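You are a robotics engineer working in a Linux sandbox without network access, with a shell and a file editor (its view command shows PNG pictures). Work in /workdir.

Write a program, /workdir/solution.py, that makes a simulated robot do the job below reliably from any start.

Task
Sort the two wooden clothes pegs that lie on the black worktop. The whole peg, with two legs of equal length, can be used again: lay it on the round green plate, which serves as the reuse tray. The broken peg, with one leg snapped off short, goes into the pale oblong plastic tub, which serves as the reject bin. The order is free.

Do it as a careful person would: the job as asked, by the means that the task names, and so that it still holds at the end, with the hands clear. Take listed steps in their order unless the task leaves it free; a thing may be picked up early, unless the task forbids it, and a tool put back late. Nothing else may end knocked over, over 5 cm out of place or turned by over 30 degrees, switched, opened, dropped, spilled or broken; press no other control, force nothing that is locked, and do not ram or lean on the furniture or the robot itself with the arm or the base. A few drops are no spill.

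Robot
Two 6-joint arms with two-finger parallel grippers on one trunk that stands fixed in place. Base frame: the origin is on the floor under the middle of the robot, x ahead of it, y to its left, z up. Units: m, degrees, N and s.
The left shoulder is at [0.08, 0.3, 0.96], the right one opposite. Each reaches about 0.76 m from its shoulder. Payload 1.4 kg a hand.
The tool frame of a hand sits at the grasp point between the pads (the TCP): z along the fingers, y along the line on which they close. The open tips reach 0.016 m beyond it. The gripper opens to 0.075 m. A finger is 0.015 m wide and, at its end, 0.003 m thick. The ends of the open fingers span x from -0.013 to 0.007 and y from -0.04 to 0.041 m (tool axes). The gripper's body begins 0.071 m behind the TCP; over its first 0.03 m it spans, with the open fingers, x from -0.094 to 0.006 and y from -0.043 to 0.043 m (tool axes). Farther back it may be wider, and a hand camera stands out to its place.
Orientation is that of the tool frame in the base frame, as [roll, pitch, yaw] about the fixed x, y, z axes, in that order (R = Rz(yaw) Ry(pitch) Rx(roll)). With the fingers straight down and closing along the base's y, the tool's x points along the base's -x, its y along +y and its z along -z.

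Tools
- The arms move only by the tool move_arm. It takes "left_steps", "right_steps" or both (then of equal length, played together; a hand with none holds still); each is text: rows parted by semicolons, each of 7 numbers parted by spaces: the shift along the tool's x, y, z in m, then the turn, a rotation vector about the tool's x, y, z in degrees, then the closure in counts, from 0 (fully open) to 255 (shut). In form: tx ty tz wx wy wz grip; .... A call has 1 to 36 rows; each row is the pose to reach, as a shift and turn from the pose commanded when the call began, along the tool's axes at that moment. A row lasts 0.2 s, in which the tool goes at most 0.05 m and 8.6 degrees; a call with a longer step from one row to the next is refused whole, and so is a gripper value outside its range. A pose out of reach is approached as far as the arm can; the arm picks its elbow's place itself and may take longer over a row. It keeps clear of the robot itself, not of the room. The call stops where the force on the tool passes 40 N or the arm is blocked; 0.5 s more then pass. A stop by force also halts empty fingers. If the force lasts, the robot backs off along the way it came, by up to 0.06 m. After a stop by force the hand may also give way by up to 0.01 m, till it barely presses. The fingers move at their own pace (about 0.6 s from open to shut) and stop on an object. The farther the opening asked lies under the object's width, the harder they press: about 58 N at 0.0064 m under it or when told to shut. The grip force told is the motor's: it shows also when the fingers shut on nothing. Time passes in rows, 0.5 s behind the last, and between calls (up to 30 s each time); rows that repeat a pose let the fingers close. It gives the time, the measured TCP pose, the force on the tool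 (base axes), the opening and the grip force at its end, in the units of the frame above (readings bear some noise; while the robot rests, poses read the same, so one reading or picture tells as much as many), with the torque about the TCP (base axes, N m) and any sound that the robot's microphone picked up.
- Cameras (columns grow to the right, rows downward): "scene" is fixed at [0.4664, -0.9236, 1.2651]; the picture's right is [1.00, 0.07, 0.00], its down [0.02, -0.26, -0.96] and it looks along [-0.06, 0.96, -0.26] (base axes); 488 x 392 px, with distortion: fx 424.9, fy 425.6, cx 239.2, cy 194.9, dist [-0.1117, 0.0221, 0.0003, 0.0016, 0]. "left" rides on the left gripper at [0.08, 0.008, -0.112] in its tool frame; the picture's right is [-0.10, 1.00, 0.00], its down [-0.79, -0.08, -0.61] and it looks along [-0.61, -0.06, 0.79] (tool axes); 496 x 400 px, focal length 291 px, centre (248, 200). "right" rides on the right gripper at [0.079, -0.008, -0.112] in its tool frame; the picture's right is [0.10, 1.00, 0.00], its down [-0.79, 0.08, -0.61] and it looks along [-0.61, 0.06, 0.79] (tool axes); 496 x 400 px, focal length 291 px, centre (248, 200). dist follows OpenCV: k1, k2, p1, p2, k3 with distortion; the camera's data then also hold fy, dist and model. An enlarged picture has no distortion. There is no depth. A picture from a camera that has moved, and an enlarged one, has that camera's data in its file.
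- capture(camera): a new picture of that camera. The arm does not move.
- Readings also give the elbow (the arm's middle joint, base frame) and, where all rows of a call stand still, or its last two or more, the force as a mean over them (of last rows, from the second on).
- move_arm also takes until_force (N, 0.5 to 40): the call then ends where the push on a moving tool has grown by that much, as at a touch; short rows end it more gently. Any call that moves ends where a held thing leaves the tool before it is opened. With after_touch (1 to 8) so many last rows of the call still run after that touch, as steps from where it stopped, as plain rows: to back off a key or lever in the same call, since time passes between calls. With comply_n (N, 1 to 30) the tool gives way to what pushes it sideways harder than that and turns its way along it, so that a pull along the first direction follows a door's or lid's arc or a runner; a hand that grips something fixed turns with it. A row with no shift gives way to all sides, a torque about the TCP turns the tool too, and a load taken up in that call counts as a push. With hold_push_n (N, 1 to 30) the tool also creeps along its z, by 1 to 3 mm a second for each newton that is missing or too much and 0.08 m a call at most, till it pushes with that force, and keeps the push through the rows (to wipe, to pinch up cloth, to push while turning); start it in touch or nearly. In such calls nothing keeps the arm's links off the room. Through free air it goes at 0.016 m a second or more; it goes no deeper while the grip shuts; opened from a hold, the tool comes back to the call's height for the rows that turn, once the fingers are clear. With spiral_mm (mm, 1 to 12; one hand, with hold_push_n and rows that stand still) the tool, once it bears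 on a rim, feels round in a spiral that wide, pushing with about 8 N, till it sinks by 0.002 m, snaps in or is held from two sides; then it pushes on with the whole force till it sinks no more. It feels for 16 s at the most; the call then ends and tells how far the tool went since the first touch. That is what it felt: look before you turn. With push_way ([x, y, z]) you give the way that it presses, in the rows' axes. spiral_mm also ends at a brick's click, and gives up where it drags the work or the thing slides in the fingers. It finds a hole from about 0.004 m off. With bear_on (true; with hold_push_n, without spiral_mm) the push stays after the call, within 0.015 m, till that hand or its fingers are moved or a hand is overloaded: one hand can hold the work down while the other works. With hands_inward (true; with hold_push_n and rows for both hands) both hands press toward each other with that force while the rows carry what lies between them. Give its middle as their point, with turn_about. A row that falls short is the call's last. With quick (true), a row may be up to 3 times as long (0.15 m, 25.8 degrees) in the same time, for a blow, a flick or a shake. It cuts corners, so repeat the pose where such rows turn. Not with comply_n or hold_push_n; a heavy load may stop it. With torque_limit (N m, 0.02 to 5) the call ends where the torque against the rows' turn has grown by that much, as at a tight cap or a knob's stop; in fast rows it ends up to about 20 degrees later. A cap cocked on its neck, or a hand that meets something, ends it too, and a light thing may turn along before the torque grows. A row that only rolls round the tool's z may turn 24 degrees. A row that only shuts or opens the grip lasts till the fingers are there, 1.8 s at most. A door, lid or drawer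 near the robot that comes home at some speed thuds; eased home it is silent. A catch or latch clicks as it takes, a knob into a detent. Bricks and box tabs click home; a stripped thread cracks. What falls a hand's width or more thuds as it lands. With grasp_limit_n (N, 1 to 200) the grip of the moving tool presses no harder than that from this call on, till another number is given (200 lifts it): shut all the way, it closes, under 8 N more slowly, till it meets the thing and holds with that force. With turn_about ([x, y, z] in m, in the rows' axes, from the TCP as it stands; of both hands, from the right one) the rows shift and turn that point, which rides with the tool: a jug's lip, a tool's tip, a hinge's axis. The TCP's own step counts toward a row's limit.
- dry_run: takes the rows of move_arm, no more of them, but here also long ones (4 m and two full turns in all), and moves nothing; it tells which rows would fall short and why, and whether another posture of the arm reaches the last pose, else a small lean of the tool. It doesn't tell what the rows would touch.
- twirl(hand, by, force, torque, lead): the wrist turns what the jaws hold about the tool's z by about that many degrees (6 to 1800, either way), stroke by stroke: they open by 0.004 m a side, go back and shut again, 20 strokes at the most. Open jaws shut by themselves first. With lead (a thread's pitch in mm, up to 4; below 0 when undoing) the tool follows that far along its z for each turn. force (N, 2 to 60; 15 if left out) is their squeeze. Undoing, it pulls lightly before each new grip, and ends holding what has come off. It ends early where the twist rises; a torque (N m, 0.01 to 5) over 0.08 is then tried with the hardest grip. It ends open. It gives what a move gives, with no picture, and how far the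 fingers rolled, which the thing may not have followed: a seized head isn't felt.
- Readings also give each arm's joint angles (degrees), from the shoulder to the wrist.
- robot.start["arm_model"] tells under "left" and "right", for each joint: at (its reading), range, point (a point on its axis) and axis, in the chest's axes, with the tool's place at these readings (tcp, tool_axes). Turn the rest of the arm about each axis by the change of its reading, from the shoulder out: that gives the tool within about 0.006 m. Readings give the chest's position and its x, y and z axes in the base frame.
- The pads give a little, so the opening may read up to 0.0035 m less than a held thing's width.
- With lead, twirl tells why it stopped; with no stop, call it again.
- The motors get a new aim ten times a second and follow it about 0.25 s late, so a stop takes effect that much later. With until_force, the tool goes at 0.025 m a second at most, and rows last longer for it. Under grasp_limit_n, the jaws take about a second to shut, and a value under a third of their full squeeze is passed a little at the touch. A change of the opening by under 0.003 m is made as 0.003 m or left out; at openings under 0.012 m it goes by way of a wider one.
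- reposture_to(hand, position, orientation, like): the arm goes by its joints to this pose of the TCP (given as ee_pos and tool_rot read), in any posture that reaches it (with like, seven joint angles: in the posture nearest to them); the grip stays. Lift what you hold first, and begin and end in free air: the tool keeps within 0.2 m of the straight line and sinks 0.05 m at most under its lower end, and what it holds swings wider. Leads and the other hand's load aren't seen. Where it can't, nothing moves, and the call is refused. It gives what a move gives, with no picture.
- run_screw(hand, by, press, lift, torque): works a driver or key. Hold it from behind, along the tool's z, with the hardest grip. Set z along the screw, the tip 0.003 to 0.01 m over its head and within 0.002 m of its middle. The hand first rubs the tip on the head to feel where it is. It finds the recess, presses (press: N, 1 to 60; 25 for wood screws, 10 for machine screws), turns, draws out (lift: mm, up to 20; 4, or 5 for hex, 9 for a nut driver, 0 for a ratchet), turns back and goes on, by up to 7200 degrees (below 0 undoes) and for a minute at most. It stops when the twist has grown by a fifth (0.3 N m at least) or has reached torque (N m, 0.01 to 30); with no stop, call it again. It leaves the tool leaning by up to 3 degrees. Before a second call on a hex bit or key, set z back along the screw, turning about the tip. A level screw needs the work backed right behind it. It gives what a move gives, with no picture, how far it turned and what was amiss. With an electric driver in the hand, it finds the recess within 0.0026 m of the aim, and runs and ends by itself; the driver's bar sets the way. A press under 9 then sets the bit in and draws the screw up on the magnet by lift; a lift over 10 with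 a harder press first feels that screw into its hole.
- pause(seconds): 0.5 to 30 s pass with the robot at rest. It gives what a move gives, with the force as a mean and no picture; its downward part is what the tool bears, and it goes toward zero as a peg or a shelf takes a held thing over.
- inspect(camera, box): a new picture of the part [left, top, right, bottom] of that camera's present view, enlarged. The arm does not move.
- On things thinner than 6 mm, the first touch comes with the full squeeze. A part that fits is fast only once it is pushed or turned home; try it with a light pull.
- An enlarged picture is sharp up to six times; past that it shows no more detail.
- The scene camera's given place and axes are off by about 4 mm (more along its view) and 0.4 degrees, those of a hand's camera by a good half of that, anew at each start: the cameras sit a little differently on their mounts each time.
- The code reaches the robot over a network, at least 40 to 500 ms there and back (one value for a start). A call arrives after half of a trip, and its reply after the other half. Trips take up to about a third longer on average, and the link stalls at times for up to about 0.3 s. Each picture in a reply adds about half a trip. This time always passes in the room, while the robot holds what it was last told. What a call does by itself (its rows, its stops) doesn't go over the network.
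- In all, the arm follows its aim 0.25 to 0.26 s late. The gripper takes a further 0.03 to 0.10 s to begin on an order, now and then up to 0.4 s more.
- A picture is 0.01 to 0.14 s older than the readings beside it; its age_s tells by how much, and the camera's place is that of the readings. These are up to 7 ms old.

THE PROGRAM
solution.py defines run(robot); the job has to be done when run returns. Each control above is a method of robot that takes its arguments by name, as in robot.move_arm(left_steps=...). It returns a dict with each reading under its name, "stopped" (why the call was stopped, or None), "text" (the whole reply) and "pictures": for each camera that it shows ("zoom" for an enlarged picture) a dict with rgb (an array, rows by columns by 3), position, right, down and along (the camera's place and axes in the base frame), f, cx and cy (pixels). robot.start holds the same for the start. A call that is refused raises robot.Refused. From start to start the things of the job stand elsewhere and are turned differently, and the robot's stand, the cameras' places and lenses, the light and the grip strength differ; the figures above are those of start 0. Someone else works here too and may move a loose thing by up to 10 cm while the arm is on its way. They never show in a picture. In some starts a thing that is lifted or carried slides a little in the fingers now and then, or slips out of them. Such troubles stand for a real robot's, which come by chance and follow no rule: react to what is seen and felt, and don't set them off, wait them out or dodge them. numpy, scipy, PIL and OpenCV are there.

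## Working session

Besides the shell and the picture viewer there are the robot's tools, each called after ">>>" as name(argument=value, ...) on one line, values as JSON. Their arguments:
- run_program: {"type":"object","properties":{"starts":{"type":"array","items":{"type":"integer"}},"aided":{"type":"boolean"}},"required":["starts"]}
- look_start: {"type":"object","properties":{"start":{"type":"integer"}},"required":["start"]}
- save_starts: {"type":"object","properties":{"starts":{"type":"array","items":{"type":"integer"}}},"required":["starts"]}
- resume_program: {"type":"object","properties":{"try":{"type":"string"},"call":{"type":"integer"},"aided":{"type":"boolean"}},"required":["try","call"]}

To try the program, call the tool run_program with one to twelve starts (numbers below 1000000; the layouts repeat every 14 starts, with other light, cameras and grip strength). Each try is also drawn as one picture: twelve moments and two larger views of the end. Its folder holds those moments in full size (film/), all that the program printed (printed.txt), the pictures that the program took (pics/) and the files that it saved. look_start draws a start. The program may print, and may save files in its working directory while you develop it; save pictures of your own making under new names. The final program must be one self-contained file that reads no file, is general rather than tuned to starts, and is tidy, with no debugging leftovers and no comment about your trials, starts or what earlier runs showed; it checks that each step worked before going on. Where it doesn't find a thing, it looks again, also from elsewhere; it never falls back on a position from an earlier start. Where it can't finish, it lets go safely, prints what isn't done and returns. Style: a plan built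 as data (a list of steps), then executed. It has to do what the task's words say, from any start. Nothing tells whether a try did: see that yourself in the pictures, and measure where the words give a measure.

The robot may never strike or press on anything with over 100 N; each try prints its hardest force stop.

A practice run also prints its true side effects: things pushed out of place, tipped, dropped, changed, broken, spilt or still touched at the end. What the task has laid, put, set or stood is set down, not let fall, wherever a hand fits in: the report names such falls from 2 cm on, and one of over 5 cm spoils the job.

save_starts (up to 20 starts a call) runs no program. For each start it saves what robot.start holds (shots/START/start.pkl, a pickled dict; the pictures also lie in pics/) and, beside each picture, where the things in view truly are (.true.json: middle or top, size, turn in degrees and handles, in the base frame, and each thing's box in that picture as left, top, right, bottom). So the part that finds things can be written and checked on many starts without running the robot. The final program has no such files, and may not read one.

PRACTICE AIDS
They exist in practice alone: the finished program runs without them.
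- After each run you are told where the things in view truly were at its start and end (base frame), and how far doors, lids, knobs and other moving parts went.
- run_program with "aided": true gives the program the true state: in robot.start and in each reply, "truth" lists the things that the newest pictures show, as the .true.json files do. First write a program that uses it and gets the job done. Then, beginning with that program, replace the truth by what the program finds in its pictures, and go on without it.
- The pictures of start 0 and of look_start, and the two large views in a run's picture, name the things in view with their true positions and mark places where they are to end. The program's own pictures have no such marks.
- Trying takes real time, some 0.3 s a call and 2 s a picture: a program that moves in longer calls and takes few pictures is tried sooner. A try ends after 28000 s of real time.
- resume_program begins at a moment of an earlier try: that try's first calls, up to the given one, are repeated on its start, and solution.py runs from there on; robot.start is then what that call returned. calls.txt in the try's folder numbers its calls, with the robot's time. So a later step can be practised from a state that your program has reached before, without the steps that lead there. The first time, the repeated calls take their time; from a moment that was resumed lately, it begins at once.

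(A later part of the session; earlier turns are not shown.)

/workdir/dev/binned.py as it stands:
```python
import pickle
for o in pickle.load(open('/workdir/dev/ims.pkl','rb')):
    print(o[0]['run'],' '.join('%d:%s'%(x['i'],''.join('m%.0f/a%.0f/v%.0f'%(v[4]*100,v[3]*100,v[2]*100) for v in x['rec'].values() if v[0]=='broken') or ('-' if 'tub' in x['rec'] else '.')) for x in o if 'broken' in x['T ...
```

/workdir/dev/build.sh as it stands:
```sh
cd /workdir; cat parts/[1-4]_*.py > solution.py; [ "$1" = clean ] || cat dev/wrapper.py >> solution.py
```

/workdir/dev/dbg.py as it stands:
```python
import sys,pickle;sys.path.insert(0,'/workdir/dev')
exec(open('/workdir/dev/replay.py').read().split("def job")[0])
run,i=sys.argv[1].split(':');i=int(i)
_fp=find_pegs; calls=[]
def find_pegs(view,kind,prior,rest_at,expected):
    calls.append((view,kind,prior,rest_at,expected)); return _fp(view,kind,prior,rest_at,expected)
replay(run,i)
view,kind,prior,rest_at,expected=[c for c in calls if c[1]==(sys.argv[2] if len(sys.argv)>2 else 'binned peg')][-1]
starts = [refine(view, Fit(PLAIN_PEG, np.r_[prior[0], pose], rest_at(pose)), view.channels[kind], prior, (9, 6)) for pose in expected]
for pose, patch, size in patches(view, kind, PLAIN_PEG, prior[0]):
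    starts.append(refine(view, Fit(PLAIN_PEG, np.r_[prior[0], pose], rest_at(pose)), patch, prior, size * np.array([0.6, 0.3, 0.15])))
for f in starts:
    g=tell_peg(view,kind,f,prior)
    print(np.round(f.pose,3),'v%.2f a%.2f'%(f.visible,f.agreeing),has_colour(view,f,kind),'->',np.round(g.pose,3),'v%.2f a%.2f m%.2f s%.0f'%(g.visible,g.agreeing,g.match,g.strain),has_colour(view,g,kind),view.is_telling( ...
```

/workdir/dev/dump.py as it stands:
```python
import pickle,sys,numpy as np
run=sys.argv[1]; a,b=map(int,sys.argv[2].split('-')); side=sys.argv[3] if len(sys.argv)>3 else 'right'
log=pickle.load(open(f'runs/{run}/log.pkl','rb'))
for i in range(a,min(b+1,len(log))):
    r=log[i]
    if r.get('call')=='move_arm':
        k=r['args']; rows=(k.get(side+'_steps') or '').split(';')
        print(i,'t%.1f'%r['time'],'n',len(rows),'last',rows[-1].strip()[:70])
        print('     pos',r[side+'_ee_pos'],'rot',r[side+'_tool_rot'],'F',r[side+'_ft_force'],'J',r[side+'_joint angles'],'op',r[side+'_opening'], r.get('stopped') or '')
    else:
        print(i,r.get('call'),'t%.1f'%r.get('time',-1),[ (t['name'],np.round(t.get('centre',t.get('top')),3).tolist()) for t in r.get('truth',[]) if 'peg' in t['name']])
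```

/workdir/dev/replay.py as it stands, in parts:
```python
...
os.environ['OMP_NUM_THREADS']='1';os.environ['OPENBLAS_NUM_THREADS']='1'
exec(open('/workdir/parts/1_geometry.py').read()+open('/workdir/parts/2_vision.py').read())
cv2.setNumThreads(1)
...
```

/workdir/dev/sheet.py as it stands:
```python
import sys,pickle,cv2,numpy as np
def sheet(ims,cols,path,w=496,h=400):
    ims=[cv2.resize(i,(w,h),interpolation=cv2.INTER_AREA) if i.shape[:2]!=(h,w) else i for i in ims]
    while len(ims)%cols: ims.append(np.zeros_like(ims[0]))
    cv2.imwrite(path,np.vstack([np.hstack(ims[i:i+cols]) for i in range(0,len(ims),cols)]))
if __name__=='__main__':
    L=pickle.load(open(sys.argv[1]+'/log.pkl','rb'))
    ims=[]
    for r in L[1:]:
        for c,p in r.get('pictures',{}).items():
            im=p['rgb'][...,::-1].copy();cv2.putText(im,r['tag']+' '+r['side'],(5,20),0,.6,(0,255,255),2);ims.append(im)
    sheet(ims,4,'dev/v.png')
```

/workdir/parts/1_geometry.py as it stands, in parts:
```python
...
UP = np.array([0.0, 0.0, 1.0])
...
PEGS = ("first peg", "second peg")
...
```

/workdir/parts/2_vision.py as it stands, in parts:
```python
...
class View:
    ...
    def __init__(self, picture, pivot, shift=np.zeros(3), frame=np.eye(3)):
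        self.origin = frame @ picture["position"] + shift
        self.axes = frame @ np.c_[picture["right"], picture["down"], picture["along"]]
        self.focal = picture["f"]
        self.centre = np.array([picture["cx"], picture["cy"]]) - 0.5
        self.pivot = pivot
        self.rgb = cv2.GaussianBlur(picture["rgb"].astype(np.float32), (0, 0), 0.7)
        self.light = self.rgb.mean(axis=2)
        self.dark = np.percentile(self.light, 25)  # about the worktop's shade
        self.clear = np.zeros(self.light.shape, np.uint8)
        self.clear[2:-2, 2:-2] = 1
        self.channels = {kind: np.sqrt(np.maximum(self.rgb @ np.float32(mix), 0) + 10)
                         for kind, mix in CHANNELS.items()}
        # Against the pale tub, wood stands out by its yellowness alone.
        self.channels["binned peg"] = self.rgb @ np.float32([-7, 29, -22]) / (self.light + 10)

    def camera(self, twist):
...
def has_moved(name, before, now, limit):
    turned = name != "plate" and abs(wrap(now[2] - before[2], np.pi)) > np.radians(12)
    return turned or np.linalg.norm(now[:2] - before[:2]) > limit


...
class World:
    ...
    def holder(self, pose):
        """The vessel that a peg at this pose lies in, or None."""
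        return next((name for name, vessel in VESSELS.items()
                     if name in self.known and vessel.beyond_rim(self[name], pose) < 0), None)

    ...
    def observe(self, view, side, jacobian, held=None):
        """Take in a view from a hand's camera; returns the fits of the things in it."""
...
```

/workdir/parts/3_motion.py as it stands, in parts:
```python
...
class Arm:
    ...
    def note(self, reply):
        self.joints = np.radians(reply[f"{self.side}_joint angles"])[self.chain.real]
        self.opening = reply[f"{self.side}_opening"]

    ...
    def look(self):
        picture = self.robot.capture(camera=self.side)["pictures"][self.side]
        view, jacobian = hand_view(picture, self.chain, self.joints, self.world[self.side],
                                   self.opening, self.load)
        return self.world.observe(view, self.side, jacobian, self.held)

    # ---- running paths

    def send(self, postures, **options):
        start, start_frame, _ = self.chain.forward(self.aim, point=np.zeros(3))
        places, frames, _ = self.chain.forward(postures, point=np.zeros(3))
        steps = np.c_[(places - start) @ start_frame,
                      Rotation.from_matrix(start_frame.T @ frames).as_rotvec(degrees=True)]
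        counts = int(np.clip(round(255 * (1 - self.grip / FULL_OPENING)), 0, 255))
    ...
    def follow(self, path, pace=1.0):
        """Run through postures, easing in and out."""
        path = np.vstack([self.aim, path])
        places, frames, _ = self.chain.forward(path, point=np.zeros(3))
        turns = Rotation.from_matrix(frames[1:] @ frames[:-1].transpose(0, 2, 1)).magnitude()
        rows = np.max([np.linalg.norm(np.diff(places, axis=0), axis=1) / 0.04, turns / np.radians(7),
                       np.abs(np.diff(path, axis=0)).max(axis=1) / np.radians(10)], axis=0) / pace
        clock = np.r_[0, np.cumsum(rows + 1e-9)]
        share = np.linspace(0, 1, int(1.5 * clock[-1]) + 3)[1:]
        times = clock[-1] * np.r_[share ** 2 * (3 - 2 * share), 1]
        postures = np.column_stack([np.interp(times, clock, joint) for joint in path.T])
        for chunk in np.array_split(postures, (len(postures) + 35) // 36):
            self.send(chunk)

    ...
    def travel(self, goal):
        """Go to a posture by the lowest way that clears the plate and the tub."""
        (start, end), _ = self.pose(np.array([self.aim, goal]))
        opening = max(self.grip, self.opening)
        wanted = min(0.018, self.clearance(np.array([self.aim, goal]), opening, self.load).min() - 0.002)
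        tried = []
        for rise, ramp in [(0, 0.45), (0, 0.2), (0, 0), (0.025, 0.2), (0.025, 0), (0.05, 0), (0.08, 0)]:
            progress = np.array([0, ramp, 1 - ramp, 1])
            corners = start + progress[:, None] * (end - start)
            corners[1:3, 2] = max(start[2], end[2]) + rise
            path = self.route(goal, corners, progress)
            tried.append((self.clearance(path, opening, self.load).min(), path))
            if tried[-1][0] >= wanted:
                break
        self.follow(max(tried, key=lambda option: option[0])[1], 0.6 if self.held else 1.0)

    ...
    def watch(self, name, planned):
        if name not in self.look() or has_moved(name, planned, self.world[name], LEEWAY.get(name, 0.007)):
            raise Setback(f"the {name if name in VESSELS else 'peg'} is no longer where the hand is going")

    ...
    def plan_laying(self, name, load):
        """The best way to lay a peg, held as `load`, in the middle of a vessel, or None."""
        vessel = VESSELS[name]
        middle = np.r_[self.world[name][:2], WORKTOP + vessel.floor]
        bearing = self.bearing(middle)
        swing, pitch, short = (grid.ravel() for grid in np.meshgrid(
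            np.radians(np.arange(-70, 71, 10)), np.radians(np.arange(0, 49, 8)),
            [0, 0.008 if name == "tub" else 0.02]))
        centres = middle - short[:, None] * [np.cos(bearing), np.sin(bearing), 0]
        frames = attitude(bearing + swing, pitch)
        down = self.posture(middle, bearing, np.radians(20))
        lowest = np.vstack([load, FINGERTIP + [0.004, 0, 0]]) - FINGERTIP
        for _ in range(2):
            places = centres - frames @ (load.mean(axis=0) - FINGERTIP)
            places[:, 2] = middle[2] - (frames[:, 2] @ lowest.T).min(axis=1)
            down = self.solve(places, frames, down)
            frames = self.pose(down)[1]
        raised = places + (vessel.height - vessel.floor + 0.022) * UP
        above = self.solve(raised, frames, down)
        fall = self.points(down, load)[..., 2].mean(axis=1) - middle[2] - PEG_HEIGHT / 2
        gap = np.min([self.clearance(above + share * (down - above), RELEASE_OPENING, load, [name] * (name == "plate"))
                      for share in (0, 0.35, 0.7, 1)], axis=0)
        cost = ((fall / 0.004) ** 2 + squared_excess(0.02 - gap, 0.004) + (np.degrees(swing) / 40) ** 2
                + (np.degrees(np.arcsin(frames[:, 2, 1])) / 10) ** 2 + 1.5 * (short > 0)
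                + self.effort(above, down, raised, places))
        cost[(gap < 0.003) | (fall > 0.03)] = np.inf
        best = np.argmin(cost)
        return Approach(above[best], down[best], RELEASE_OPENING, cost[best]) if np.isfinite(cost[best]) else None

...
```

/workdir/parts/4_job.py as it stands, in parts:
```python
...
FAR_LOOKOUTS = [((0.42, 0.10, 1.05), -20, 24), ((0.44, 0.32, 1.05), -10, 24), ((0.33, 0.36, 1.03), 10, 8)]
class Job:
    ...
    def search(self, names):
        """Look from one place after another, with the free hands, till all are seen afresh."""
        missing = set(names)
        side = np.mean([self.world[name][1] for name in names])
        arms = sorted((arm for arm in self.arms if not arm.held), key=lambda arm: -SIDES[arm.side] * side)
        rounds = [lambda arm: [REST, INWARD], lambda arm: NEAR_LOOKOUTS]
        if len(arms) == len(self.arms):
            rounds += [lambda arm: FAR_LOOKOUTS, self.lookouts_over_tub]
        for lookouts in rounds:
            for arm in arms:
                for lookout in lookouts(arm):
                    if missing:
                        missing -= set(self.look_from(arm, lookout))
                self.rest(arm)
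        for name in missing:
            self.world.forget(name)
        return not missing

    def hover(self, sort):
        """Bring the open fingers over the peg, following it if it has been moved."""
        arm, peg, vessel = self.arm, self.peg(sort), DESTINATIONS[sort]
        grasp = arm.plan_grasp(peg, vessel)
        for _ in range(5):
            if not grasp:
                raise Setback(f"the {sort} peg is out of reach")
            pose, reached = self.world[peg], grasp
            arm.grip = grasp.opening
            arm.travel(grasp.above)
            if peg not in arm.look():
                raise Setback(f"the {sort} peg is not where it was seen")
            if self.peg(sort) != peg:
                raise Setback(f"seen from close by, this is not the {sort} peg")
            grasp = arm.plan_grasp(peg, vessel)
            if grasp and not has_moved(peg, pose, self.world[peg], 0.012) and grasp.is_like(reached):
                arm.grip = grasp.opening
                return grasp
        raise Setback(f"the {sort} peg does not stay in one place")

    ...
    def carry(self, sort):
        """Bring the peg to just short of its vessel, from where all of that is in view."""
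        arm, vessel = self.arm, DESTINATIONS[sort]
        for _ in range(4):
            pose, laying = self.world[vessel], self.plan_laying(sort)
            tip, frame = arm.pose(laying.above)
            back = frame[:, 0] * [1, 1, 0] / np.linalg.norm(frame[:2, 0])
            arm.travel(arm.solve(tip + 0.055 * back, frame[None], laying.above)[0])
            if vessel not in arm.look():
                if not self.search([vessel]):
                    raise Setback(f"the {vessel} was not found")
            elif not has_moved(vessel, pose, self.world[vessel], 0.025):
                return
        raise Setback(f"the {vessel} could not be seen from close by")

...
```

```bash
cd /workdir && export OMP_NUM_THREADS=1 OPENBLAS_NUM_THREADS=1 && python - <<'E'
p='parts/2_vision.py'; s=open(p).read()
s=s.replace('''        # Against the pale tub, wood stands out by its yellowness alone.
        self.channels["binned peg"] = self.rgb @ np.float32([-7, 29, -22]) / (self.light + 10)
''','''        # Against the pale tub, wood stands out by being yellower, or by bleaching sooner in glare.
        self.channels["binned peg"] = (self.rgb @ np.float32([-3, 21, -18]) / (self.light + 10)
                                       + 0.07 * np.maximum(self.rgb[..., 1] - 232, 0))
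''')
open(p,'w').write(s)
E
python dev/dbg.py 009_start12:68;python dev/replay.py -q 007_start0 008_start1:70 008_start2:60 008_start3:70 008_start4:80 008_start5:90 008_start6:70 009_start{7,8,9,10,12,13} && python dev/binned.py
```

```text
[ 0.535 -0.184 -0.14 ] v0.90 a0.16 True -> [ 0.54  -0.183  3.064] v1.00 a0.20 m0.24 s0 True True
[0.496 0.03  5.748] v0.00 a0.00 False -> [0.496 0.03  5.748] v0.00 a0.00 m0.00 s0 False True
[ 0.528 -0.173  2.915] v0.74 a0.49 True -> [ 0.527 -0.174  6.001] v0.77 a0.91 m0.78 s0 True True
[ 0.519 -0.172  2.926] v0.66 a0.34 True -> [ 0.524 -0.173  6.   ] v0.69 a0.89 m0.71 s0 True True
007_start0 64:m86/a86/v100
008_start1 66:m85/a99/v78 68:- 70:-
008_start2 59:m83/a96/v48
008_start3 68:m87/a97/v66 70:-
008_start4 59:m90/a92/v100 61:- 63:- 66:. 68:- 71:- 73:- 75:. 77:m88/a92/v68 79:-
008_start5 88:m91/a89/v100 90:-
008_start6 61:m89/a93/v100 63:- 65:- 68:. 70:.
009_start7 67:m78/a80/v93 69:- 71:- 73:- 75:-
009_start8 68:m87/a90/v83 70:- 72:- 74:- 76:.
009_start9 65:m87/a99/v72 67:- 69:- 71:. 73:.
009_start10 66:m82/a92/v93 68:- 70:- 72:. 74:.
009_start12 68:m78/a91/v77 70:- 72:- 74:- 76:. 78:- 80:. 82:- 84:- 86:- 88:- 90:. 92:. 94:- 96:- 98:- 100:- 102:- 104:- 106:.
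009_start13 72:m88/a85/v96 74:- 76:- 78:- 80:.
```

```bash
cd /workdir && export OMP_NUM_THREADS=1 OPENBLAS_NUM_THREADS=1 && python - <<'E'
p='parts/3_motion.py'; s=open(p).read()
s=s.replace('''        rows = np.max([np.linalg.norm(np.diff(places, axis=0), axis=1) / 0.04, turns / np.radians(7),
                       np.abs(np.diff(path, axis=0)).max(axis=1) / np.radians(10)], axis=0) / pace
''','''        bends = np.degrees(np.abs(np.diff(path, axis=0)))
        # A nearly straight elbow trails far behind its reading, unless it is moved slowly.
        elbow_step = np.interp(np.degrees(path[1:, 2]), [45, 100], [3, 8])
        rows = np.max([np.linalg.norm(np.diff(places, axis=0), axis=1) / 0.04, np.degrees(turns) / 7,
                       bends.max(axis=1) / 9, bends[:, 2] / elbow_step], axis=0) / pace
''')
s=s.replace('''        return self.world.observe(view, self.side, jacobian, self.held)
''','''        return self.world.observe(view, self.side, jacobian, self.held)

    def sees(self, name):
        """Whether a thing is in view, if need be after the arm has had time to settle."""
        if name in self.look():
            return True
        self.note(self.robot.pause(seconds=1.0))
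        return name in self.look()
''')
s=s.replace("if name not in self.look() or has_moved(name, planned","if not self.sees(name) or has_moved(name, planned")
s=s.replace("wanted = min(0.018, self","wanted = min(0.024, self")
s=s.replace("raised = places + (vessel.height - vessel.floor + 0.022) * UP","raised = places + (1.2 * vessel.height + 0.013) * UP")
open(p,'w').write(s)

p='parts/4_job.py'; s=open(p).read()
s=s.replace("if peg not in arm.look():\n                raise","if not arm.sees(peg):\n                raise")
s=s.replace("if vessel not in arm.look():","if not arm.sees(vessel):")
s=s.replace("        if peg not in arm.look():\n            self.search([peg])","        if not arm.sees(peg):\n            self.search([peg])")
s=s.replace('''            rounds += [lambda arm: FAR_LOOKOUTS, self.lookouts_over_tub]
''','''            rounds.append(lambda arm: FAR_LOOKOUTS)
            binned = any(name in PEGS and self.world.holder(self.world[name]) == "tub" for name in names)
            rounds.insert(0 if binned else len(rounds), self.lookouts_over_tub)
''')
open(p,'w').write(s)
E
cat dev/plantest.py; python dev/plantest.py 2>&1 | tail -32 | cut -c1-200
```

```text
import pickle,json,time,types
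exec(''.join(open(f'/workdir/parts/{n}.py').read() for n in('1_geometry','2_vision','3_motion','4_job')))
N={'side plate':'plate','empty food tub':'tub','wooden clothes peg':'first peg','broken clothes peg':'second peg'}
def layout(i):
    T={}
    for j in(i,i+14):
        for c in('scene','left','right'):
            try:
                for t in json.load(open(f'/workdir/shots/{j}/pics/000_{c}.true.json'))['things']:
                    if t['name'] in N: T[N[t['name']]]=np.r_[(t.get('centre') or t['top'])[:2],np.radians(t['yaw'])]
            except FileNotFoundError: pass
    return T
def ang(arm,q):
    f=arm.pose(q)[1];return 'h%4.0f p%3.0f r%3.0f'%(np.degrees(np.arctan2(-f[0,1],f[1,1])),np.degrees(np.arctan2(-f[2,0],-f[2,2])),np.degrees(np.arcsin(f[2,1])))
def mkjob(i,T):
    job=Job(types.SimpleNamespace(start=pickle.load(open(f'/workdir/shots/{i}/start.pkl','rb'))))
    for k,v in T.items(): job.world.reset(k,v,[.001]*3);job.world.known.add(k)
    return job
if __name__=='__main__':
  for i in range(14):
    T=layout(i);job=mkjob(i,T)
    if len(T)<4: print(i,'missing',T.keys());continue
    for peg,v in(('first peg','plate'),('second peg','tub')):
        res=[]
        for arm in job.arms:
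            t0=time.process_time();g=arm.plan_grasp(peg,v);l=g and arm.plan_laying(v,arm.peg_in_fingers(g.down))
            if l: res.append((g.cost+l.cost,'%2d %5s %s grasp c%4.1f %s (up %s) yaw%4.0f o%.0f | lay c%4.1f %s (up %s) gap %.0f %.1fs'%(i,v,arm.side[0],g.cost,ang(arm,g.down),ang(arm,g.above),np.degrees(T[peg][2]),g.opening*1e3,l.cost,ang(arm,l.down),ang(arm,l.above),arm.clearance(l.down[None],.027,arm.peg_in_fingers(g.down))[0]*1e3,time.process_time()-t0)))
        print(min(res)[1] if res else (i,v,'NONE'),len(res))
 0 plate l grasp c 1.2 h -18 p 30 r -0 (up h -18 p 30 r -0) yaw 162 o40 | lay c 1.8 h -38 p 32 r  0 (up h -38 p 34 r -0) gap 13 0.2s 2
 0   tub r grasp c 1.1 h -17 p 15 r -0 (up h -17 p 15 r  0) yaw -17 o40 | lay c 4.6 h  79 p 16 r -0 (up h  79 p 16 r -0) gap 18 0.2s 1
 1 plate l grasp c 0.8 h -36 p 30 r  0 (up h -36 p 30 r  0) yaw 144 o40 | lay c 1.8 h -27 p 32 r -0 (up h -27 p 32 r -0) gap 13 0.2s 2
 1   tub r grasp c 1.1 h -20 p 15 r  0 (up h -20 p 15 r  0) yaw -20 o40 | lay c 2.4 h  31 p 16 r -0 (up h  31 p 23 r -2) gap 18 0.2s 1
 2 plate l grasp c 2.4 h  80 p 15 r -0 (up h  80 p 15 r -0) yaw  80 o40 | lay c 1.6 h -15 p 16 r  0 (up h -15 p 16 r  0) gap 12 0.1s 1
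 2   tub r grasp c 2.9 h -59 p 30 r  0 (up h -58 p 30 r  3) yaw 121 o40 | lay c 7.0 h  -2 p 32 r -0 (up h  -1 p 40 r  2) gap 12 0.2s 1
 3 plate l grasp c 3.3 h -86 p 15 r  2 (up h -85 p 16 r  7) yaw  94 o40 | lay c 1.6 h -31 p 16 r -0 (up h -31 p 16 r -0) gap 12 0.2s 1
 3   tub r grasp c 1.5 h  -7 p 22 r -0 (up h  -7 p 22 r  0) yaw  -7 o40 | lay c 2.8 h  -2 p 24 r -0 (up h  -2 p 24 r  0) gap 16 0.2s 1
 4 plate r grasp c 2.2 h 100 p 15 r -0 (up h 100 p 17 r -3) yaw 100 o40 | lay c 1.6 h  22 p 16 r  0 (up h  22 p 17 r  0) gap 12 0.2s 2
 4   tub r grasp c 1.9 h  26 p 15 r -0 (up h  26 p 17 r -2) yaw-154 o40 | lay c 2.4 h -22 p 16 r  0 (up h -22 p 16 r  0) gap 17 0.2s 1
 5 plate l grasp c 1.5 h  19 p 22 r -0 (up h  19 p 22 r -0) yaw  19 o40 | lay c 1.5 h -30 p 24 r  0 (up h -30 p 24 r -0) gap 13 0.2s 2
 5   tub r grasp c 3.6 h  86 p 15 r -0 (up h  86 p 15 r -0) yaw  96 o40 | lay c 8.0 h  31 p 16 r -0 (up h  31 p 17 r -1) gap 12 0.1s 1
 6 plate l grasp c 2.6 h -90 p 15 r  0 (up h -90 p 15 r  0) yaw -90 o40 | lay c 1.4 h -34 p 16 r  0 (up h -34 p 16 r  0) gap 12 0.2s 2
 6   tub r grasp c 3.1 h -79 p 15 r  0 (up h -79 p 15 r  0) yaw 101 o40 | lay c 7.8 h  42 p 16 r -0 (up h  42 p 17 r -1) gap 11 0.1s 1
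 7 plate l grasp c 0.7 h   9 p 15 r -0 (up h   9 p 15 r -0) yaw-171 o40 | lay c 1.5 h -25 p 16 r -0 (up h -25 p 16 r -0) gap 12 0.2s 2
 7   tub r grasp c 2.7 h -76 p 15 r  0 (up h -76 p 15 r  0) yaw -76 o40 | lay c 4.4 h  81 p 16 r -0 (up h  81 p 17 r -2) gap 17 0.1s 2
 8 plate l grasp c 1.1 h  17 p 22 r  0 (up h  17 p 22 r -0) yaw  17 o40 | lay c 1.2 h -37 p 24 r -0 (up h -37 p 24 r  0) gap 13 0.2s 1
 8   tub r grasp c 1.9 h  52 p 22 r -0 (up h  52 p 22 r -0) yaw-128 o40 | lay c 4.9 h -38 p 16 r  0 (up h -38 p 19 r  4) gap 16 0.2s 2
 9 plate l grasp c 3.2 h-108 p 30 r  0 (up h-106 p 30 r  4) yaw  72 o40 | lay c 1.7 h -37 p 32 r -0 (up h -37 p 32 r  0) gap 13 0.2s 2
 9   tub r grasp c 2.8 h -61 p 22 r  0 (up h -61 p 22 r  0) yaw -61 o40 | lay c 2.3 h  -7 p 24 r -0 (up h  -7 p 24 r  0) gap 16 0.2s 1
10 plate l grasp c 1.1 h -43 p 30 r  0 (up h -43 p 30 r  0) yaw 137 o40 | lay c 1.8 h -40 p 32 r  0 (up h -40 p 33 r -0) gap 13 0.2s 2
10   tub r grasp c 2.4 h -53 p 15 r  0 (up h -53 p 15 r  0) yaw -53 o40 | lay c 3.4 h  45 p 16 r -0 (up h  44 p 17 r -2) gap 17 0.1s 1
11 plate l grasp c 2.7 h  58 p 22 r -0 (up h  58 p 22 r -0) yaw-122 o40 | lay c 1.7 h -33 p 24 r -0 (up h -33 p 25 r  0) gap 13 0.2s 2
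11   tub r grasp c 1.5 h  -5 p 30 r -0 (up h  -5 p 30 r  0) yaw 175 o40 | lay c 7.2 h   8 p 24 r  0 (up h   8 p 33 r  0) gap 12 0.2s 1
12 plate l grasp c 0.9 h   2 p 15 r -0 (up h   2 p 15 r -0) yaw   2 o40 | lay c 1.7 h -32 p 16 r  0 (up h -32 p 19 r  0) gap 12 0.2s 2
12   tub r grasp c 1.7 h -16 p 15 r  0 (up h -16 p 15 r  0) yaw -16 o40 | lay c 2.7 h -16 p 16 r  0 (up h -16 p 19 r  2) gap 17 0.2s 1
13 plate l grasp c 2.1 h -75 p 22 r  0 (up h -75 p 22 r  0) yaw -75 o40 | lay c 1.7 h -11 p 24 r -0 (up h -11 p 24 r  0) gap 13 0.2s 2
13   tub r grasp c 1.6 h  77 p 15 r -0 (up h  77 p 15 r -0) yaw-103 o40 | lay c 3.0 h -18 p 16 r  0 (up h -17 p 22 r  3) gap 17 0.2s 1
```

```bash
cd /workdir && sh dev/build.sh && python -c "import ast;ast.parse(open('solution.py').read())"
```

```text
(no output)
```

>>> run_program(starts=[11,14,15,16,17,18,19,20], aided=true)

```text
start 11: the program ran to its end; ended at 344 s after 142 calls; force stops 1, the hardest at 40 N; side effects: none; picture: runs/012_start11/film.png
truly, at the start (base frame, m): wooden clothes peg middle [0.472, 0.159, 0.914], turned -122.0 degrees; side plate top [0.514, 0.003, 0.915], turned -92.0 degrees; broken clothes peg middle [0.418, -0.225, 0.915], turned 175.0 degrees; empty food tub middle [0.611, -0.226, 0.94], turned -84.0 degrees; hob front left knob middle [0.46, 0.5, 0.93], turned to 0.0 degrees (shut 0.0, open 160.0); hob back left knob middle [0.577, 0.5, 0.93], turned to 0.0 degrees (shut 0.0, open 160.0); double oven main temperature dial middle [0.35, 0.575, 0.798], turned to 0.0 degrees (shut 0.0, open 260.0); side plate middle [0.514, 0.003, 0.921], turned -92.0 degrees; wooden canister lid middle [0.738, 0.216, 1.034], turned -90.0 degrees; orange canister middle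 [0.738, 0.216, 0.971], turned -76.0 degrees
truly, at the end (base frame, m): wooden clothes peg middle [0.526, 0.012, 0.919], turned -147.0 degrees; side plate top [0.514, 0.003, 0.915], turned -92.0 degrees; broken clothes peg middle [0.419, -0.22, 0.915], turned 175.0 degrees; empty food tub middle [0.611, -0.226, 0.94], turned -84.0 degrees; hob front left knob middle [0.46, 0.5, 0.93], turned to 0.0 degrees (shut 0.0, open 160.0); hob back left knob middle [0.577, 0.5, 0.93], turned to 0.0 degrees (shut 0.0, open 160.0)
truly, parts that move: hob front left knob turns from 0 (shut) to 160 (open) degrees: 0 at the start, 0 to 0 on the way, 0 at the end; hob back left knob turns from 0 (shut) to 160 (open) degrees: 0 at the start, 0 to 0 on the way, 0 at the end; double oven main temperature dial turns from 0 (shut) to 260 (open) degrees: 0 at the start, 0 to 0 on the way, 0 at the end; pan top drawer slides from 0 (shut) to 445 (open) mm: 0 at the start, 0 to 0 on the way, 0 at the end; hob back right knob turns from 0 (shut) to 160 (open) degrees: 0 at the start, 0 to 0 on the way, 0 at the end; kettle lid turns from 0 (shut) to 82 (open) degrees: -0 at the start, -0 to -0 on the way, -0 at the end; kettle switch turns from 0 (shut) to 14 (open) degrees: 0 at the start, 0 to 0 on the way, 0 at the end
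STOPPED 56 stopped in row 4 (right hand): the force on the tool passed its limit at 40 N (the readings are from after the stop); the commanded pose is now the measured one
lay: the right arm stopped: stopped in row 4 (right hand): the force on the tool passed its limit at 40 N (the readings are from after the stop); the commanded pose is now the measured one
lay: something is in the way under the hand
lay: something is in the way under the hand
lay: something is in the way under the hand
lay: something is in the way under the hand
lay: something is in the way under the hand
lay: something is in the way under the hand
lay: something is in the way under the hand
lay: something is in the way under the hand
lay: something is in the way under the hand
lay: something is in the way under the hand
check: the broken peg was not seen in the tub
The whole peg is in the plate.
Not done: the broken peg is not known to be in the tub.

start 14: the program ran to its end; ended at 134 s after 83 calls; force stops 0; side effects: none; picture: runs/012_start14/film.png
truly, at the start (base frame, m): wooden clothes peg middle [0.433, 0.091, 0.914], turned 162.0 degrees; side plate top [0.52, -0.061, 0.915], turned -90.0 degrees; broken clothes peg middle [0.43, -0.386, 0.915], turned -17.0 degrees; empty food tub middle [0.416, -0.242, 0.94], turned -102.0 degrees; hob front left knob middle [0.46, 0.4, 0.93], turned to 0.0 degrees (shut 0.0, open 160.0); double oven main temperature dial middle [0.35, 0.475, 0.798], turned to 0.0 degrees (shut 0.0, open 260.0); hob back left knob middle [0.577, 0.4, 0.93], turned to 0.0 degrees (shut 0.0, open 160.0); double oven main function dial middle [0.35, 0.575, 0.798], turned to 0.0 degrees (shut 0.0, open 180.0); hob back right knob middle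 [0.693, 0.4, 0.93], turned to 0.0 degrees (shut 0.0, open 160.0); side plate middle [0.52, -0.061, 0.921], turned -90.0 degrees
truly, at the end (base frame, m): wooden clothes peg middle [0.521, -0.063, 0.919], turned 142.0 degrees; side plate top [0.52, -0.062, 0.915], turned -90.0 degrees; broken clothes peg middle [0.415, -0.242, 0.919], turned 18.0 degrees; empty food tub middle [0.416, -0.242, 0.94], turned -102.0 degrees; hob front left knob middle [0.46, 0.4, 0.93], turned to 0.0 degrees (shut 0.0, open 160.0); hob back left knob middle [0.577, 0.4, 0.93], turned to 0.0 degrees (shut 0.0, open 160.0); side plate middle [0.52, -0.062, 0.921], turned -90.0 degrees
truly, parts that move: hob front left knob turns from 0 (shut) to 160 (open) degrees: 0 at the start, 0 to 0 on the way, 0 at the end; double oven main temperature dial turns from 0 (shut) to 260 (open) degrees: 0 at the start, 0 to 0 on the way, 0 at the end; hob back left knob turns from 0 (shut) to 160 (open) degrees: 0 at the start, 0 to 0 on the way, 0 at the end; double oven main function dial turns from 0 (shut) to 180 (open) degrees: 0 at the start, 0 to 0 on the way, 0 at the end; hob back right knob turns from 0 (shut) to 160 (open) degrees: 0 at the start, 0 to 0 on the way, 0 at the end; pan top drawer slides from 0 (shut) to 445 (open) mm: 0 at the start, 0 to 0 on the way, 0 at the end; kettle lid turns from 0 (shut) to 82 (open) degrees: -0 at the start, -0 to -0 on the way, -0 at the end; kettle switch turns from 0 (shut) to 14 (open) degrees: 0 at the start, 0 to 0 on the way, 0 at the end
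pick: the peg is no longer where the hand is going
The whole peg is in the plate.
The broken peg is in the tub.

start 15: the program ran to its end; ended at 150 s after 76 calls; force stops 0; side effects: none; picture: runs/012_start15/film.png
truly, at the start (base frame, m): wooden clothes peg middle [0.404, 0.22, 0.914], turned 144.0 degrees; side plate top [0.558, 0.044, 0.915], turned 99.0 degrees; broken clothes peg middle [0.413, -0.227, 0.915], turned -20.0 degrees; empty food tub middle [0.553, -0.203, 0.94], turned -149.0 degrees; side plate middle [0.558, 0.044, 0.921], turned 99.0 degrees; pan top drawer middle [0.619, 0.091, 0.744], slid to 0.0 (shut 0.0, open 0.445)
truly, at the end (base frame, m): wooden clothes peg middle [0.561, 0.044, 0.919], turned 153.0 degrees; side plate top [0.558, 0.044, 0.915], turned 99.0 degrees; broken clothes peg middle [0.553, -0.204, 0.919], turned 33.0 degrees; empty food tub middle [0.553, -0.203, 0.94], turned -149.0 degrees; hob front left knob middle [0.51, 0.6, 0.93], turned to 0.0 degrees (shut 0.0, open 160.0)
truly, parts that move: pan top drawer slides from 0 (shut) to 445 (open) mm: 0 at the start, 0 to 0 on the way, 0 at the end; hob front left knob turns from 0 (shut) to 160 (open) degrees: 0 at the start, 0 to 0 on the way, 0 at the end; hob back left knob turns from 0 (shut) to 160 (open) degrees: 0 at the start, 0 to 0 on the way, 0 at the end; pan middle drawer slides from 0 (shut) to 445 (open) mm: 0 at the start, 0 to 0 on the way, 0 at the end; kettle lid turns from 0 (shut) to 82 (open) degrees: -0 at the start, -0 to -0 on the way, -0 at the end; kettle switch turns from 0 (shut) to 14 (open) degrees: 0 at the start, 0 to 0 on the way, 0 at the end; brew head clamp lever turns from 0 (shut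) to 80 (open) degrees: 0 at the start, 0 to 0 on the way, 0 at the end
The whole peg is in the plate.
The broken peg is in the tub.

start 16: the program ran to its end; ended at 132 s after 80 calls; force stops 0; side effects: none; picture: runs/012_start16/film.png
truly, at the start (base frame, m): wooden clothes peg middle [0.442, 0.388, 0.914], turned 80.0 degrees; side plate top [0.442, 0.198, 0.915], turned -168.0 degrees; broken clothes peg middle [0.503, -0.131, 0.915], turned 121.0 degrees; empty food tub middle [0.618, -0.119, 0.94], turned 173.0 degrees; hob front left knob middle [0.46, 0.5, 0.93], turned to 0.0 degrees (shut 0.0, open 160.0); double oven main temperature dial middle [0.35, 0.575, 0.798], turned to 0.0 degrees (shut 0.0, open 260.0); double oven main function dial middle [0.35, 0.675, 0.798], turned to 0.0 degrees (shut 0.0, open 180.0); hob back left knob middle [0.577, 0.5, 0.93], turned to 0.0 degrees (shut 0.0, open 160.0); side plate middle [0.442, 0.198, 0.921], turned -168.0 degrees
truly, at the end (base frame, m): wooden clothes peg middle [0.446, 0.196, 0.919], turned -16.0 degrees; side plate top [0.442, 0.198, 0.915], turned -168.0 degrees; broken clothes peg middle [0.617, -0.117, 0.919], turned 170.0 degrees; empty food tub middle [0.622, -0.118, 0.94], turned 173.0 degrees; side plate middle [0.442, 0.198, 0.921], turned -168.0 degrees; hob front left knob middle [0.46, 0.5, 0.93], turned to 0.0 degrees (shut 0.0, open 160.0); hob back left knob middle [0.577, 0.5, 0.93], turned to 0.0 degrees (shut 0.0, open 160.0)
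truly, parts that move: hob front left knob turns from 0 (shut) to 160 (open) degrees: 0 at the start, 0 to 0 on the way, 0 at the end; double oven main temperature dial turns from 0 (shut) to 260 (open) degrees: 0 at the start, 0 to 0 on the way, 0 at the end; double oven main function dial turns from 0 (shut) to 180 (open) degrees: 0 at the start, 0 to 0 on the way, 0 at the end; hob back left knob turns from 0 (shut) to 160 (open) degrees: 0 at the start, 0 to 0 on the way, 0 at the end; hob back right knob turns from 0 (shut) to 160 (open) degrees: 0 at the start, 0 to 0 on the way, 0 at the end; hob front right knob turns from 0 (shut) to 160 (open) degrees: 0 at the start, 0 to 0 on the way, 0 at the end; pan top drawer slides from 0 (shut) to 445 (open) mm: 0 at the start, 0 to 0 on the way, 0 at the end; kettle switch turns from 0 (shut) to 14 (open) degrees: 0 at the start, 0 to 0 on the way, 0 at the end
The whole peg is in the plate.
The broken peg is in the tub.

start 17: the program ran to its end; ended at 148 s after 76 calls; force stops 0; side effects: none; picture: runs/012_start17/film.png
truly, at the start (base frame, m): wooden clothes peg middle [0.552, 0.269, 0.914], turned 94.0 degrees; side plate top [0.467, 0.055, 0.915], turned -79.0 degrees; broken clothes peg middle [0.451, -0.118, 0.915], turned -7.0 degrees; empty food tub middle [0.554, -0.231, 0.94], turned 0.0 degrees; side plate middle [0.467, 0.055, 0.921], turned -79.0 degrees; hob front left knob middle [0.51, 0.6, 0.93], turned to 0.0 degrees (shut 0.0, open 160.0); pan top drawer middle [0.619, 0.091, 0.744], slid to 0.0 (shut 0.0, open 0.445); hob back left knob middle [0.627, 0.6, 0.93], turned to 0.0 degrees (shut 0.0, open 160.0)
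truly, at the end (base frame, m): wooden clothes peg middle [0.472, 0.054, 0.919], turned 149.0 degrees; side plate top [0.467, 0.055, 0.915], turned -79.0 degrees; broken clothes peg middle [0.553, -0.23, 0.919], turned -1.0 degrees; empty food tub middle [0.555, -0.23, 0.94], turned 0.0 degrees; side plate middle [0.467, 0.055, 0.921], turned -79.0 degrees; hob front left knob middle [0.51, 0.6, 0.93], turned to 0.0 degrees (shut 0.0, open 160.0)
truly, parts that move: hob front left knob turns from 0 (shut) to 160 (open) degrees: 0 at the start, 0 to 0 on the way, 0 at the end; pan top drawer slides from 0 (shut) to 445 (open) mm: 0 at the start, 0 to 0 on the way, 0 at the end; hob back left knob turns from 0 (shut) to 160 (open) degrees: 0 at the start, 0 to 0 on the way, 0 at the end; hob back right knob turns from 0 (shut) to 160 (open) degrees: 0 at the start, 0 to 0 on the way, 0 at the end; hob front right knob turns from 0 (shut) to 160 (open) degrees: 0 at the start, 0 to 0 on the way, 0 at the end; kettle lid turns from 0 (shut) to 82 (open) degrees: -0 at the start, -0 to -0 on the way, -0 at the end; kettle switch turns from 0 (shut) to 14 (open) degrees: 0 at the start, 0 to 0 on the way, 0 at the end
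The whole peg is in the plate.
The broken peg is in the tub.

start 18: the program ran to its end; ended at 129 s after 73 calls; force stops 0; side effects: none; picture: runs/012_start18/film.png
truly, at the start (base frame, m): wooden clothes peg middle [0.411, 0.047, 0.914], turned 100.0 degrees; side plate top [0.529, -0.115, 0.915], turned 87.0 degrees; broken clothes peg middle [0.538, -0.446, 0.915], turned -154.0 degrees; empty food tub middle [0.432, -0.311, 0.94], turned -25.0 degrees; hob front left knob middle [0.46, 0.4, 0.93], turned to 0.0 degrees (shut 0.0, open 160.0); double oven main temperature dial middle [0.35, 0.475, 0.798], turned to 0.0 degrees (shut 0.0, open 260.0); hob back left knob middle [0.577, 0.4, 0.93], turned to 0.0 degrees (shut 0.0, open 160.0); double oven main function dial middle [0.35, 0.575, 0.798], turned to 0.0 degrees (shut 0.0, open 180.0); hob back right knob middle [0.693, 0.4, 0.93], turned to 0.0 degrees (shut 0.0, open 160.0)
truly, at the end (base frame, m): wooden clothes peg middle [0.534, -0.117, 0.919], turned 22.0 degrees; side plate top [0.529, -0.115, 0.915], turned 87.0 degrees; broken clothes peg middle [0.434, -0.312, 0.919], turned 158.0 degrees; empty food tub middle [0.432, -0.311, 0.94], turned -25.0 degrees; hob front left knob middle [0.46, 0.4, 0.93], turned to 0.0 degrees (shut 0.0, open 160.0); hob back left knob middle [0.577, 0.4, 0.93], turned to 0.0 degrees (shut 0.0, open 160.0); side plate middle [0.529, -0.115, 0.921], turned 87.0 degrees
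truly, parts that move: hob front left knob turns from 0 (shut) to 160 (open) degrees: 0 at the start, 0 to 0 on the way, 0 at the end; double oven main temperature dial turns from 0 (shut) to 260 (open) degrees: 0 at the start, 0 to 0 on the way, 0 at the end; hob back left knob turns from 0 (shut) to 160 (open) degrees: 0 at the start, 0 to 0 on the way, 0 at the end; double oven main function dial turns from 0 (shut) to 180 (open) degrees: 0 at the start, 0 to 0 on the way, 0 at the end; hob back right knob turns from 0 (shut) to 160 (open) degrees: 0 at the start, 0 to 0 on the way, 0 at the end; pan top drawer slides from 0 (shut) to 445 (open) mm: 0 at the start, 0 to 0 on the way, 0 at the end; pan middle drawer slides from 0 (shut) to 445 (open) mm: 0 at the start, 0 to 0 on the way, 0 at the end; kettle lid turns from 0 (shut) to 82 (open) degrees: -0 at the start, -0 to -0 on the way, -0 at the end
The whole peg is in the plate.
The broken peg is in the tub.

start 19: the program ran to its end; ended at 156 s after 79 calls; force stops 0; side effects: none; picture: runs/012_start19/film.png
truly, at the start (base frame, m): wooden clothes peg middle [0.377, 0.17, 0.914], turned 19.0 degrees; side plate top [0.52, 0.038, 0.915], turned -90.0 degrees; broken clothes peg middle [0.42, -0.249, 0.915], turned 96.0 degrees; empty food tub middle [0.522, -0.292, 0.94], turned 91.0 degrees; hob front left knob middle [0.46, 0.55, 0.93], turned to 0.0 degrees (shut 0.0, open 160.0); side plate middle [0.52, 0.038, 0.921], turned -90.0 degrees; hob back left knob middle [0.577, 0.55, 0.93], turned to 0.0 degrees (shut 0.0, open 160.0); wooden canister lid middle [0.7, 0.154, 1.034], turned -90.0 degrees; orange canister middle [0.7, 0.154, 0.971], turned -76.0 degrees
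truly, at the end (base frame, m): wooden clothes peg middle [0.525, 0.035, 0.919], turned -30.0 degrees; side plate top [0.52, 0.038, 0.915], turned -90.0 degrees; broken clothes peg middle [0.522, -0.291, 0.919], turned -150.0 degrees; empty food tub middle [0.522, -0.292, 0.94], turned 91.0 degrees; hob front left knob middle [0.46, 0.55, 0.93], turned to 0.0 degrees (shut 0.0, open 160.0); side plate middle [0.52, 0.038, 0.921], turned -90.0 degrees
truly, parts that move: hob front left knob turns from 0 (shut) to 160 (open) degrees: 0 at the start, 0 to 0 on the way, 0 at the end; hob back left knob turns from 0 (shut) to 160 (open) degrees: 0 at the start, 0 to 0 on the way, 0 at the end; pan top drawer slides from 0 (shut) to 445 (open) mm: 0 at the start, 0 to 0 on the way, 0 at the end; double oven main temperature dial turns from 0 (shut) to 260 (open) degrees: 0 at the start, 0 to 0 on the way, 0 at the end; hob back right knob turns from 0 (shut) to 160 (open) degrees: 0 at the start, 0 to 0 on the way, 0 at the end; kettle lid turns from 0 (shut) to 82 (open) degrees: -0 at the start, -0 to -0 on the way, -0 at the end; kettle switch turns from 0 (shut) to 14 (open) degrees: 0 at the start, 0 to 0 on the way, 0 at the end; brew head clamp lever turns from 0 (shut) to 80 (open) degrees: 0 at the start, 0 to 0 on the way, 0 at the end
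The whole peg is in the plate.
The broken peg is in the tub.

start 20: the program ran to its end; ended at 164 s after 80 calls; force stops 0; side effects: none; picture: runs/012_start20/film.png
truly, at the start (base frame, m): wooden clothes peg middle [0.374, 0.197, 0.914], turned -90.0 degrees; side plate top [0.465, 0.022, 0.915], turned 80.0 degrees; broken clothes peg middle [0.391, -0.249, 0.915], turned 101.0 degrees; empty food tub middle [0.516, -0.285, 0.94], turned 93.0 degrees; hob front left knob middle [0.46, 0.35, 0.93], turned to 0.0 degrees (shut 0.0, open 160.0); double oven main temperature dial middle [0.35, 0.425, 0.798], turned to 0.0 degrees (shut 0.0, open 260.0); double oven main function dial middle [0.35, 0.525, 0.798], turned to 0.0 degrees (shut 0.0, open 180.0); side plate middle [0.465, 0.022, 0.921], turned 80.0 degrees; wooden canister lid middle [0.7, 0.206, 1.034], turned -90.0 degrees; orange canister middle [0.7, 0.206, 0.971], turned -76.0 degrees; wooden canister lid middle [0.7, 0.107, 1.034], turned -90.0 degrees; orange canister middle [0.7, 0.107, 0.971], turned -76.0 degrees
truly, at the end (base frame, m): wooden clothes peg middle [0.465, 0.023, 0.919], turned -35.0 degrees; side plate top [0.465, 0.022, 0.915], turned 80.0 degrees; broken clothes peg middle [0.511, -0.287, 0.919], turned 31.0 degrees; empty food tub middle [0.515, -0.284, 0.94], turned 93.0 degrees; hob front left knob middle [0.46, 0.35, 0.93], turned to 0.0 degrees (shut 0.0, open 160.0); hob back left knob middle [0.577, 0.35, 0.93], turned to 0.0 degrees (shut 0.0, open 160.0); side plate middle [0.465, 0.022, 0.921], turned 80.0 degrees
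truly, parts that move: hob front left knob turns from 0 (shut) to 160 (open) degrees: 0 at the start, 0 to 0 on the way, 0 at the end; double oven main temperature dial turns from 0 (shut) to 260 (open) degrees: 0 at the start, 0 to 0 on the way, 0 at the end; double oven main function dial turns from 0 (shut) to 180 (open) degrees: 0 at the start, 0 to 0 on the way, 0 at the end; hob back left knob turns from 0 (shut) to 160 (open) degrees: 0 at the start, 0 to 0 on the way, 0 at the end; hob back right knob turns from 0 (shut) to 160 (open) degrees: 0 at the start, 0 to 0 on the way, 0 at the end; pan top drawer slides from 0 (shut) to 445 (open) mm: 0 at the start, 0 to 0 on the way, 0 at the end; kettle lid turns from 0 (shut) to 82 (open) degrees: -0 at the start, -0 to -0 on the way, -0 at the end
pick: the broken peg is not where it was seen
The whole peg is in the plate.
The broken peg is in the tub.
```

```bash
cd /workdir && export OMP_NUM_THREADS=1 OPENBLAS_NUM_THREADS=1 && python dev/dump.py 012_start11 51-74 | cut -c1-230; sed -n 28,48p runs/012_start11/notes.txt | cut -c1-200
```

```text
51 capture t-1.0 [('wooden clothes peg', [0.526, 0.012, 0.919]), ('broken clothes peg', [0.549, -0.228, 1.006])]
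52 t102.0 n 31 last -0.04624 -0.00150 0.03075 0.14457 0.30085 0.09354 255
     pos [0.6026, -0.2234, 1.0368] rot [176.9, 37.1, -175.8] F [-7.2, -1.9, -3.8] J [7.5, 47.2, 0.0, 29.3, 66.3, 89.0, 2.7] op 0.0126 
53 capture t-1.0 [('wooden clothes peg', [0.526, 0.012, 0.919]), ('broken clothes peg', [0.598, -0.225, 1.004])]
54 t104.4 n 4 last 0.01211 -0.00129 0.02137 0.12629 2.63461 0.06852 255
     pos [0.604, -0.2232, 1.012] rot [177.2, 33.9, -175.7] F [-8.0, -0.9, -4.2] J [7.5, 50.5, 0.0, 28.0, 67.6, 89.0, 2.7] op 0.0129 
55 capture t-1.0 [('wooden clothes peg', [0.526, 0.012, 0.919]), ('broken clothes peg', [0.595, -0.225, 0.979])]
56 t106.8 n 4 last 0.01015 -0.00181 0.02184 0.14422 2.16633 0.08905 255
     pos [0.6096, -0.2222, 0.9976] rot [177.2, 33.2, -175.7] F [11.7, 2.2, 3.4] J [7.5, 52.2, 0.0, 28.0, 66.5, 89.0, 2.7] op 0.0129 stopped in row 4 (right hand): the force on the tool passed its limit at 40 N (the readings are fr
57 t108.5 n 5 last -0.01612 -0.00015 -0.03074 -0.09248 -3.61172 -0.26584 255
     pos [0.605, -0.2233, 1.0394] rot [177.0, 37.9, -175.8] F [-7.0, -0.1, -4.7] J [7.5, 47.0, 0.0, 29.4, 65.6, 89.0, 2.6] op 0.0129 
58 t115.8 n 31 last 0.04565 -0.00141 -0.03073 0.00802 -0.65092 0.04046 255
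     pos [0.5514, -0.2304, 1.0365] rot [176.9, 38.8, -175.9] F [5.7, 1.1, 2.7] J [7.5, 25.3, 0.0, 66.4, 49.4, 89.0, 2.6] op 0.0129 
59 capture t-1.0 [('wooden clothes peg', [0.526, 0.012, 0.919]), ('broken clothes peg', [0.556, -0.232, 1.008])]
60 t123.6 n 31 last -0.04627 0.00054 0.03109 0.05035 0.43004 0.00503 255
     pos [0.6064, -0.2247, 1.0528] rot [176.8, 39.9, -176.0] F [-7.8, 0.2, -4.0] J [7.3, 46.1, 0.0, 28.8, 65.2, 89.0, 2.5] op 0.0129 
61 capture t-1.0 [('wooden clothes peg', [0.526, 0.012, 0.919]), ('broken clothes peg', [0.603, -0.226, 1.018])]
62 t125.9 n 4 last 0.01322 -0.00104 0.02081 0.12365 2.79760 0.05639 255
     pos [0.6084, -0.2249, 1.0308] rot [177.1, 37.4, -175.8] F [-5.1, 0.0, -2.3] J [7.3, 47.6, 0.0, 30.2, 64.7, 89.0, 2.5] op 0.0129 
63 t127.5 n 4 last -0.01361 0.00066 -0.02090 -0.11350 -3.13223 -0.04796 255
     pos [0.6077, -0.2249, 1.0361] rot [177.1, 37.8, -175.8] F [6.9, 0.1, 2.1] J [7.3, 47.9, 0.0, 28.6, 65.6, 89.0, 2.5] op 0.0129 
64 t134.8 n 31 last 0.04877 -0.00084 -0.03248 -0.00545 0.02922 0.00511 255
     pos [0.551, -0.2319, 1.0373] rot [177.1, 38.4, -175.8] F [6.1, 0.3, 1.3] J [7.4, 25.6, 0.0, 65.7, 50.2, 89.0, 2.5] op 0.0129 
65 capture t-1.0 [('wooden clothes peg', [0.526, 0.012, 0.919]), ('broken clothes peg', [0.556, -0.233, 1.009])]
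66 t142.5 n 31 last -0.04728 0.00101 0.03138 0.01710 0.33777 -0.02949 255
     pos [0.6056, -0.2248, 1.0513] rot [177.0, 39.5, -175.9] F [-9.2, -2.3, -4.5] J [7.3, 46.5, 0.0, 28.2, 65.8, 89.0, 2.5] op 0.0129 
67 capture t-1.0 [('wooden clothes peg', [0.526, 0.012, 0.919]), ('broken clothes peg', [0.601, -0.227, 1.016])]
68 t144.7 n 4 last 0.01312 -0.00085 0.02087 0.11340 2.78103 0.04377 255
     pos [0.6079, -0.2247, 1.0224] rot [177.2, 36.0, -175.7] F [6.4, 0.7, 3.7] J [7.3, 49.4, 0.0, 28.4, 66.2, 89.0, 2.5] op 0.0129 
69 capture t-1.0 [('wooden clothes peg', [0.526, 0.012, 0.919]), ('broken clothes peg', [0.601, -0.227, 0.988])]
70 t146.8 n 4 last 0.01197 -0.00121 0.02127 0.12986 2.51943 0.05698 255
     pos [0.6118, -0.2249, 1.0031] rot [177.4, 34.4, -175.7] F [3.7, 0.9, 3.3] J [7.3, 51.2, 0.0, 29.1, 65.2, 89.1, 2.4] op 0.0129 
71 t148.8 n 6 last -0.02396 0.00214 -0.04317 -0.26164 -5.72111 -0.12735 255
     pos [0.6082, -0.2247, 1.0378] rot [177.1, 38.1, -175.8] F [10.8, 0.8, 4.4] J [7.4, 48.0, 0.0, 28.0, 65.8, 89.1, 2.5] op 0.0129 
72 t156.1 n 31 last 0.04849 -0.00093 -0.03215 -0.00628 -0.22723 -0.00023 255
     pos [0.5509, -0.2318, 1.0371] rot [177.1, 38.7, -175.8] F [5.7, 1.2, 2.1] J [7.4, 25.3, 0.0, 66.3, 49.6, 89.1, 2.5] op 0.0129 
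73 capture t-1.0 [('wooden clothes peg', [0.526, 0.012, 0.919]), ('broken clothes peg', [0.556, -0.234, 1.009])]
74 t163.9 n 32 last -0.04781 0.00114 0.03161 0.00637 0.36549 -0.03201 255
     pos [0.606, -0.2254, 1.0556] rot [177.0, 40.2, -175.9] F [-9.8, -1.2, -4.3] J [7.3, 45.6, 0.0, 29.1, 65.0, 89.1, 2.4] op 0.0129 
 47  85.5 touch h=5.4 xy err [-0.2 -0.2] pitch 23 roll 0 head -4 cost 0.1 F [0.4, 1.1, 10.7]
 48  87.9 grip 0.0 -> 0.0129
 49  89.7 done pick broken right
 51  94.4 look r [ 0.553 -0.234  1.005] tu(0.606,-0.231,97|84 96 90 s0)
 51  94.4 done carry broken right
 53 102.0 look r [ 0.609 -0.23   1.006] tu(0.610,-0.231,96|56 100 91 s2)
 55 104.4 look r [ 0.608 -0.23   0.981] tu(0.613,-0.232,96|86 96 92 s3)
 56 106.8 !! lay Setback('the right arm stopped: stopped in row 4 (right hand): the force on the tool passed its limit at 40 N (the readings are from after the stop); the commanded pose is now the mea
 57 108.5 done recover broken right
 59 115.8 look r [ 0.56  -0.237  1.009] tu(0.610,-0.232,97|86 92 90 s0)
 59 115.8 done carry broken right
 61 123.6 look r [ 0.613 -0.231  1.02 ] tu(0.611,-0.232,96|51 100 92 s1)
 62 125.9 !! lay Setback('something is in the way under the hand')
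 63 127.5 done recover broken right
 65 134.8 look r [ 0.56  -0.238  1.009] tu(0.609,-0.232,96|87 95 90 s0)
 65 134.8 done carry broken right
 67 142.5 look r [ 0.611 -0.231  1.019] tu(0.611,-0.232,96|52 100 92 s2)
 69 144.7 look r [ 0.612 -0.231  0.99 ] tu(0.612,-0.232,96|59 100 91 s2)
 70 146.8 !! lay Setback('something is in the way under the hand')
 71 148.8 done recover broken right
 73 156.1 look r [ 0.56  -0.238  1.009] tu(0.610,-0.232,97|87 94 90 s0)
```

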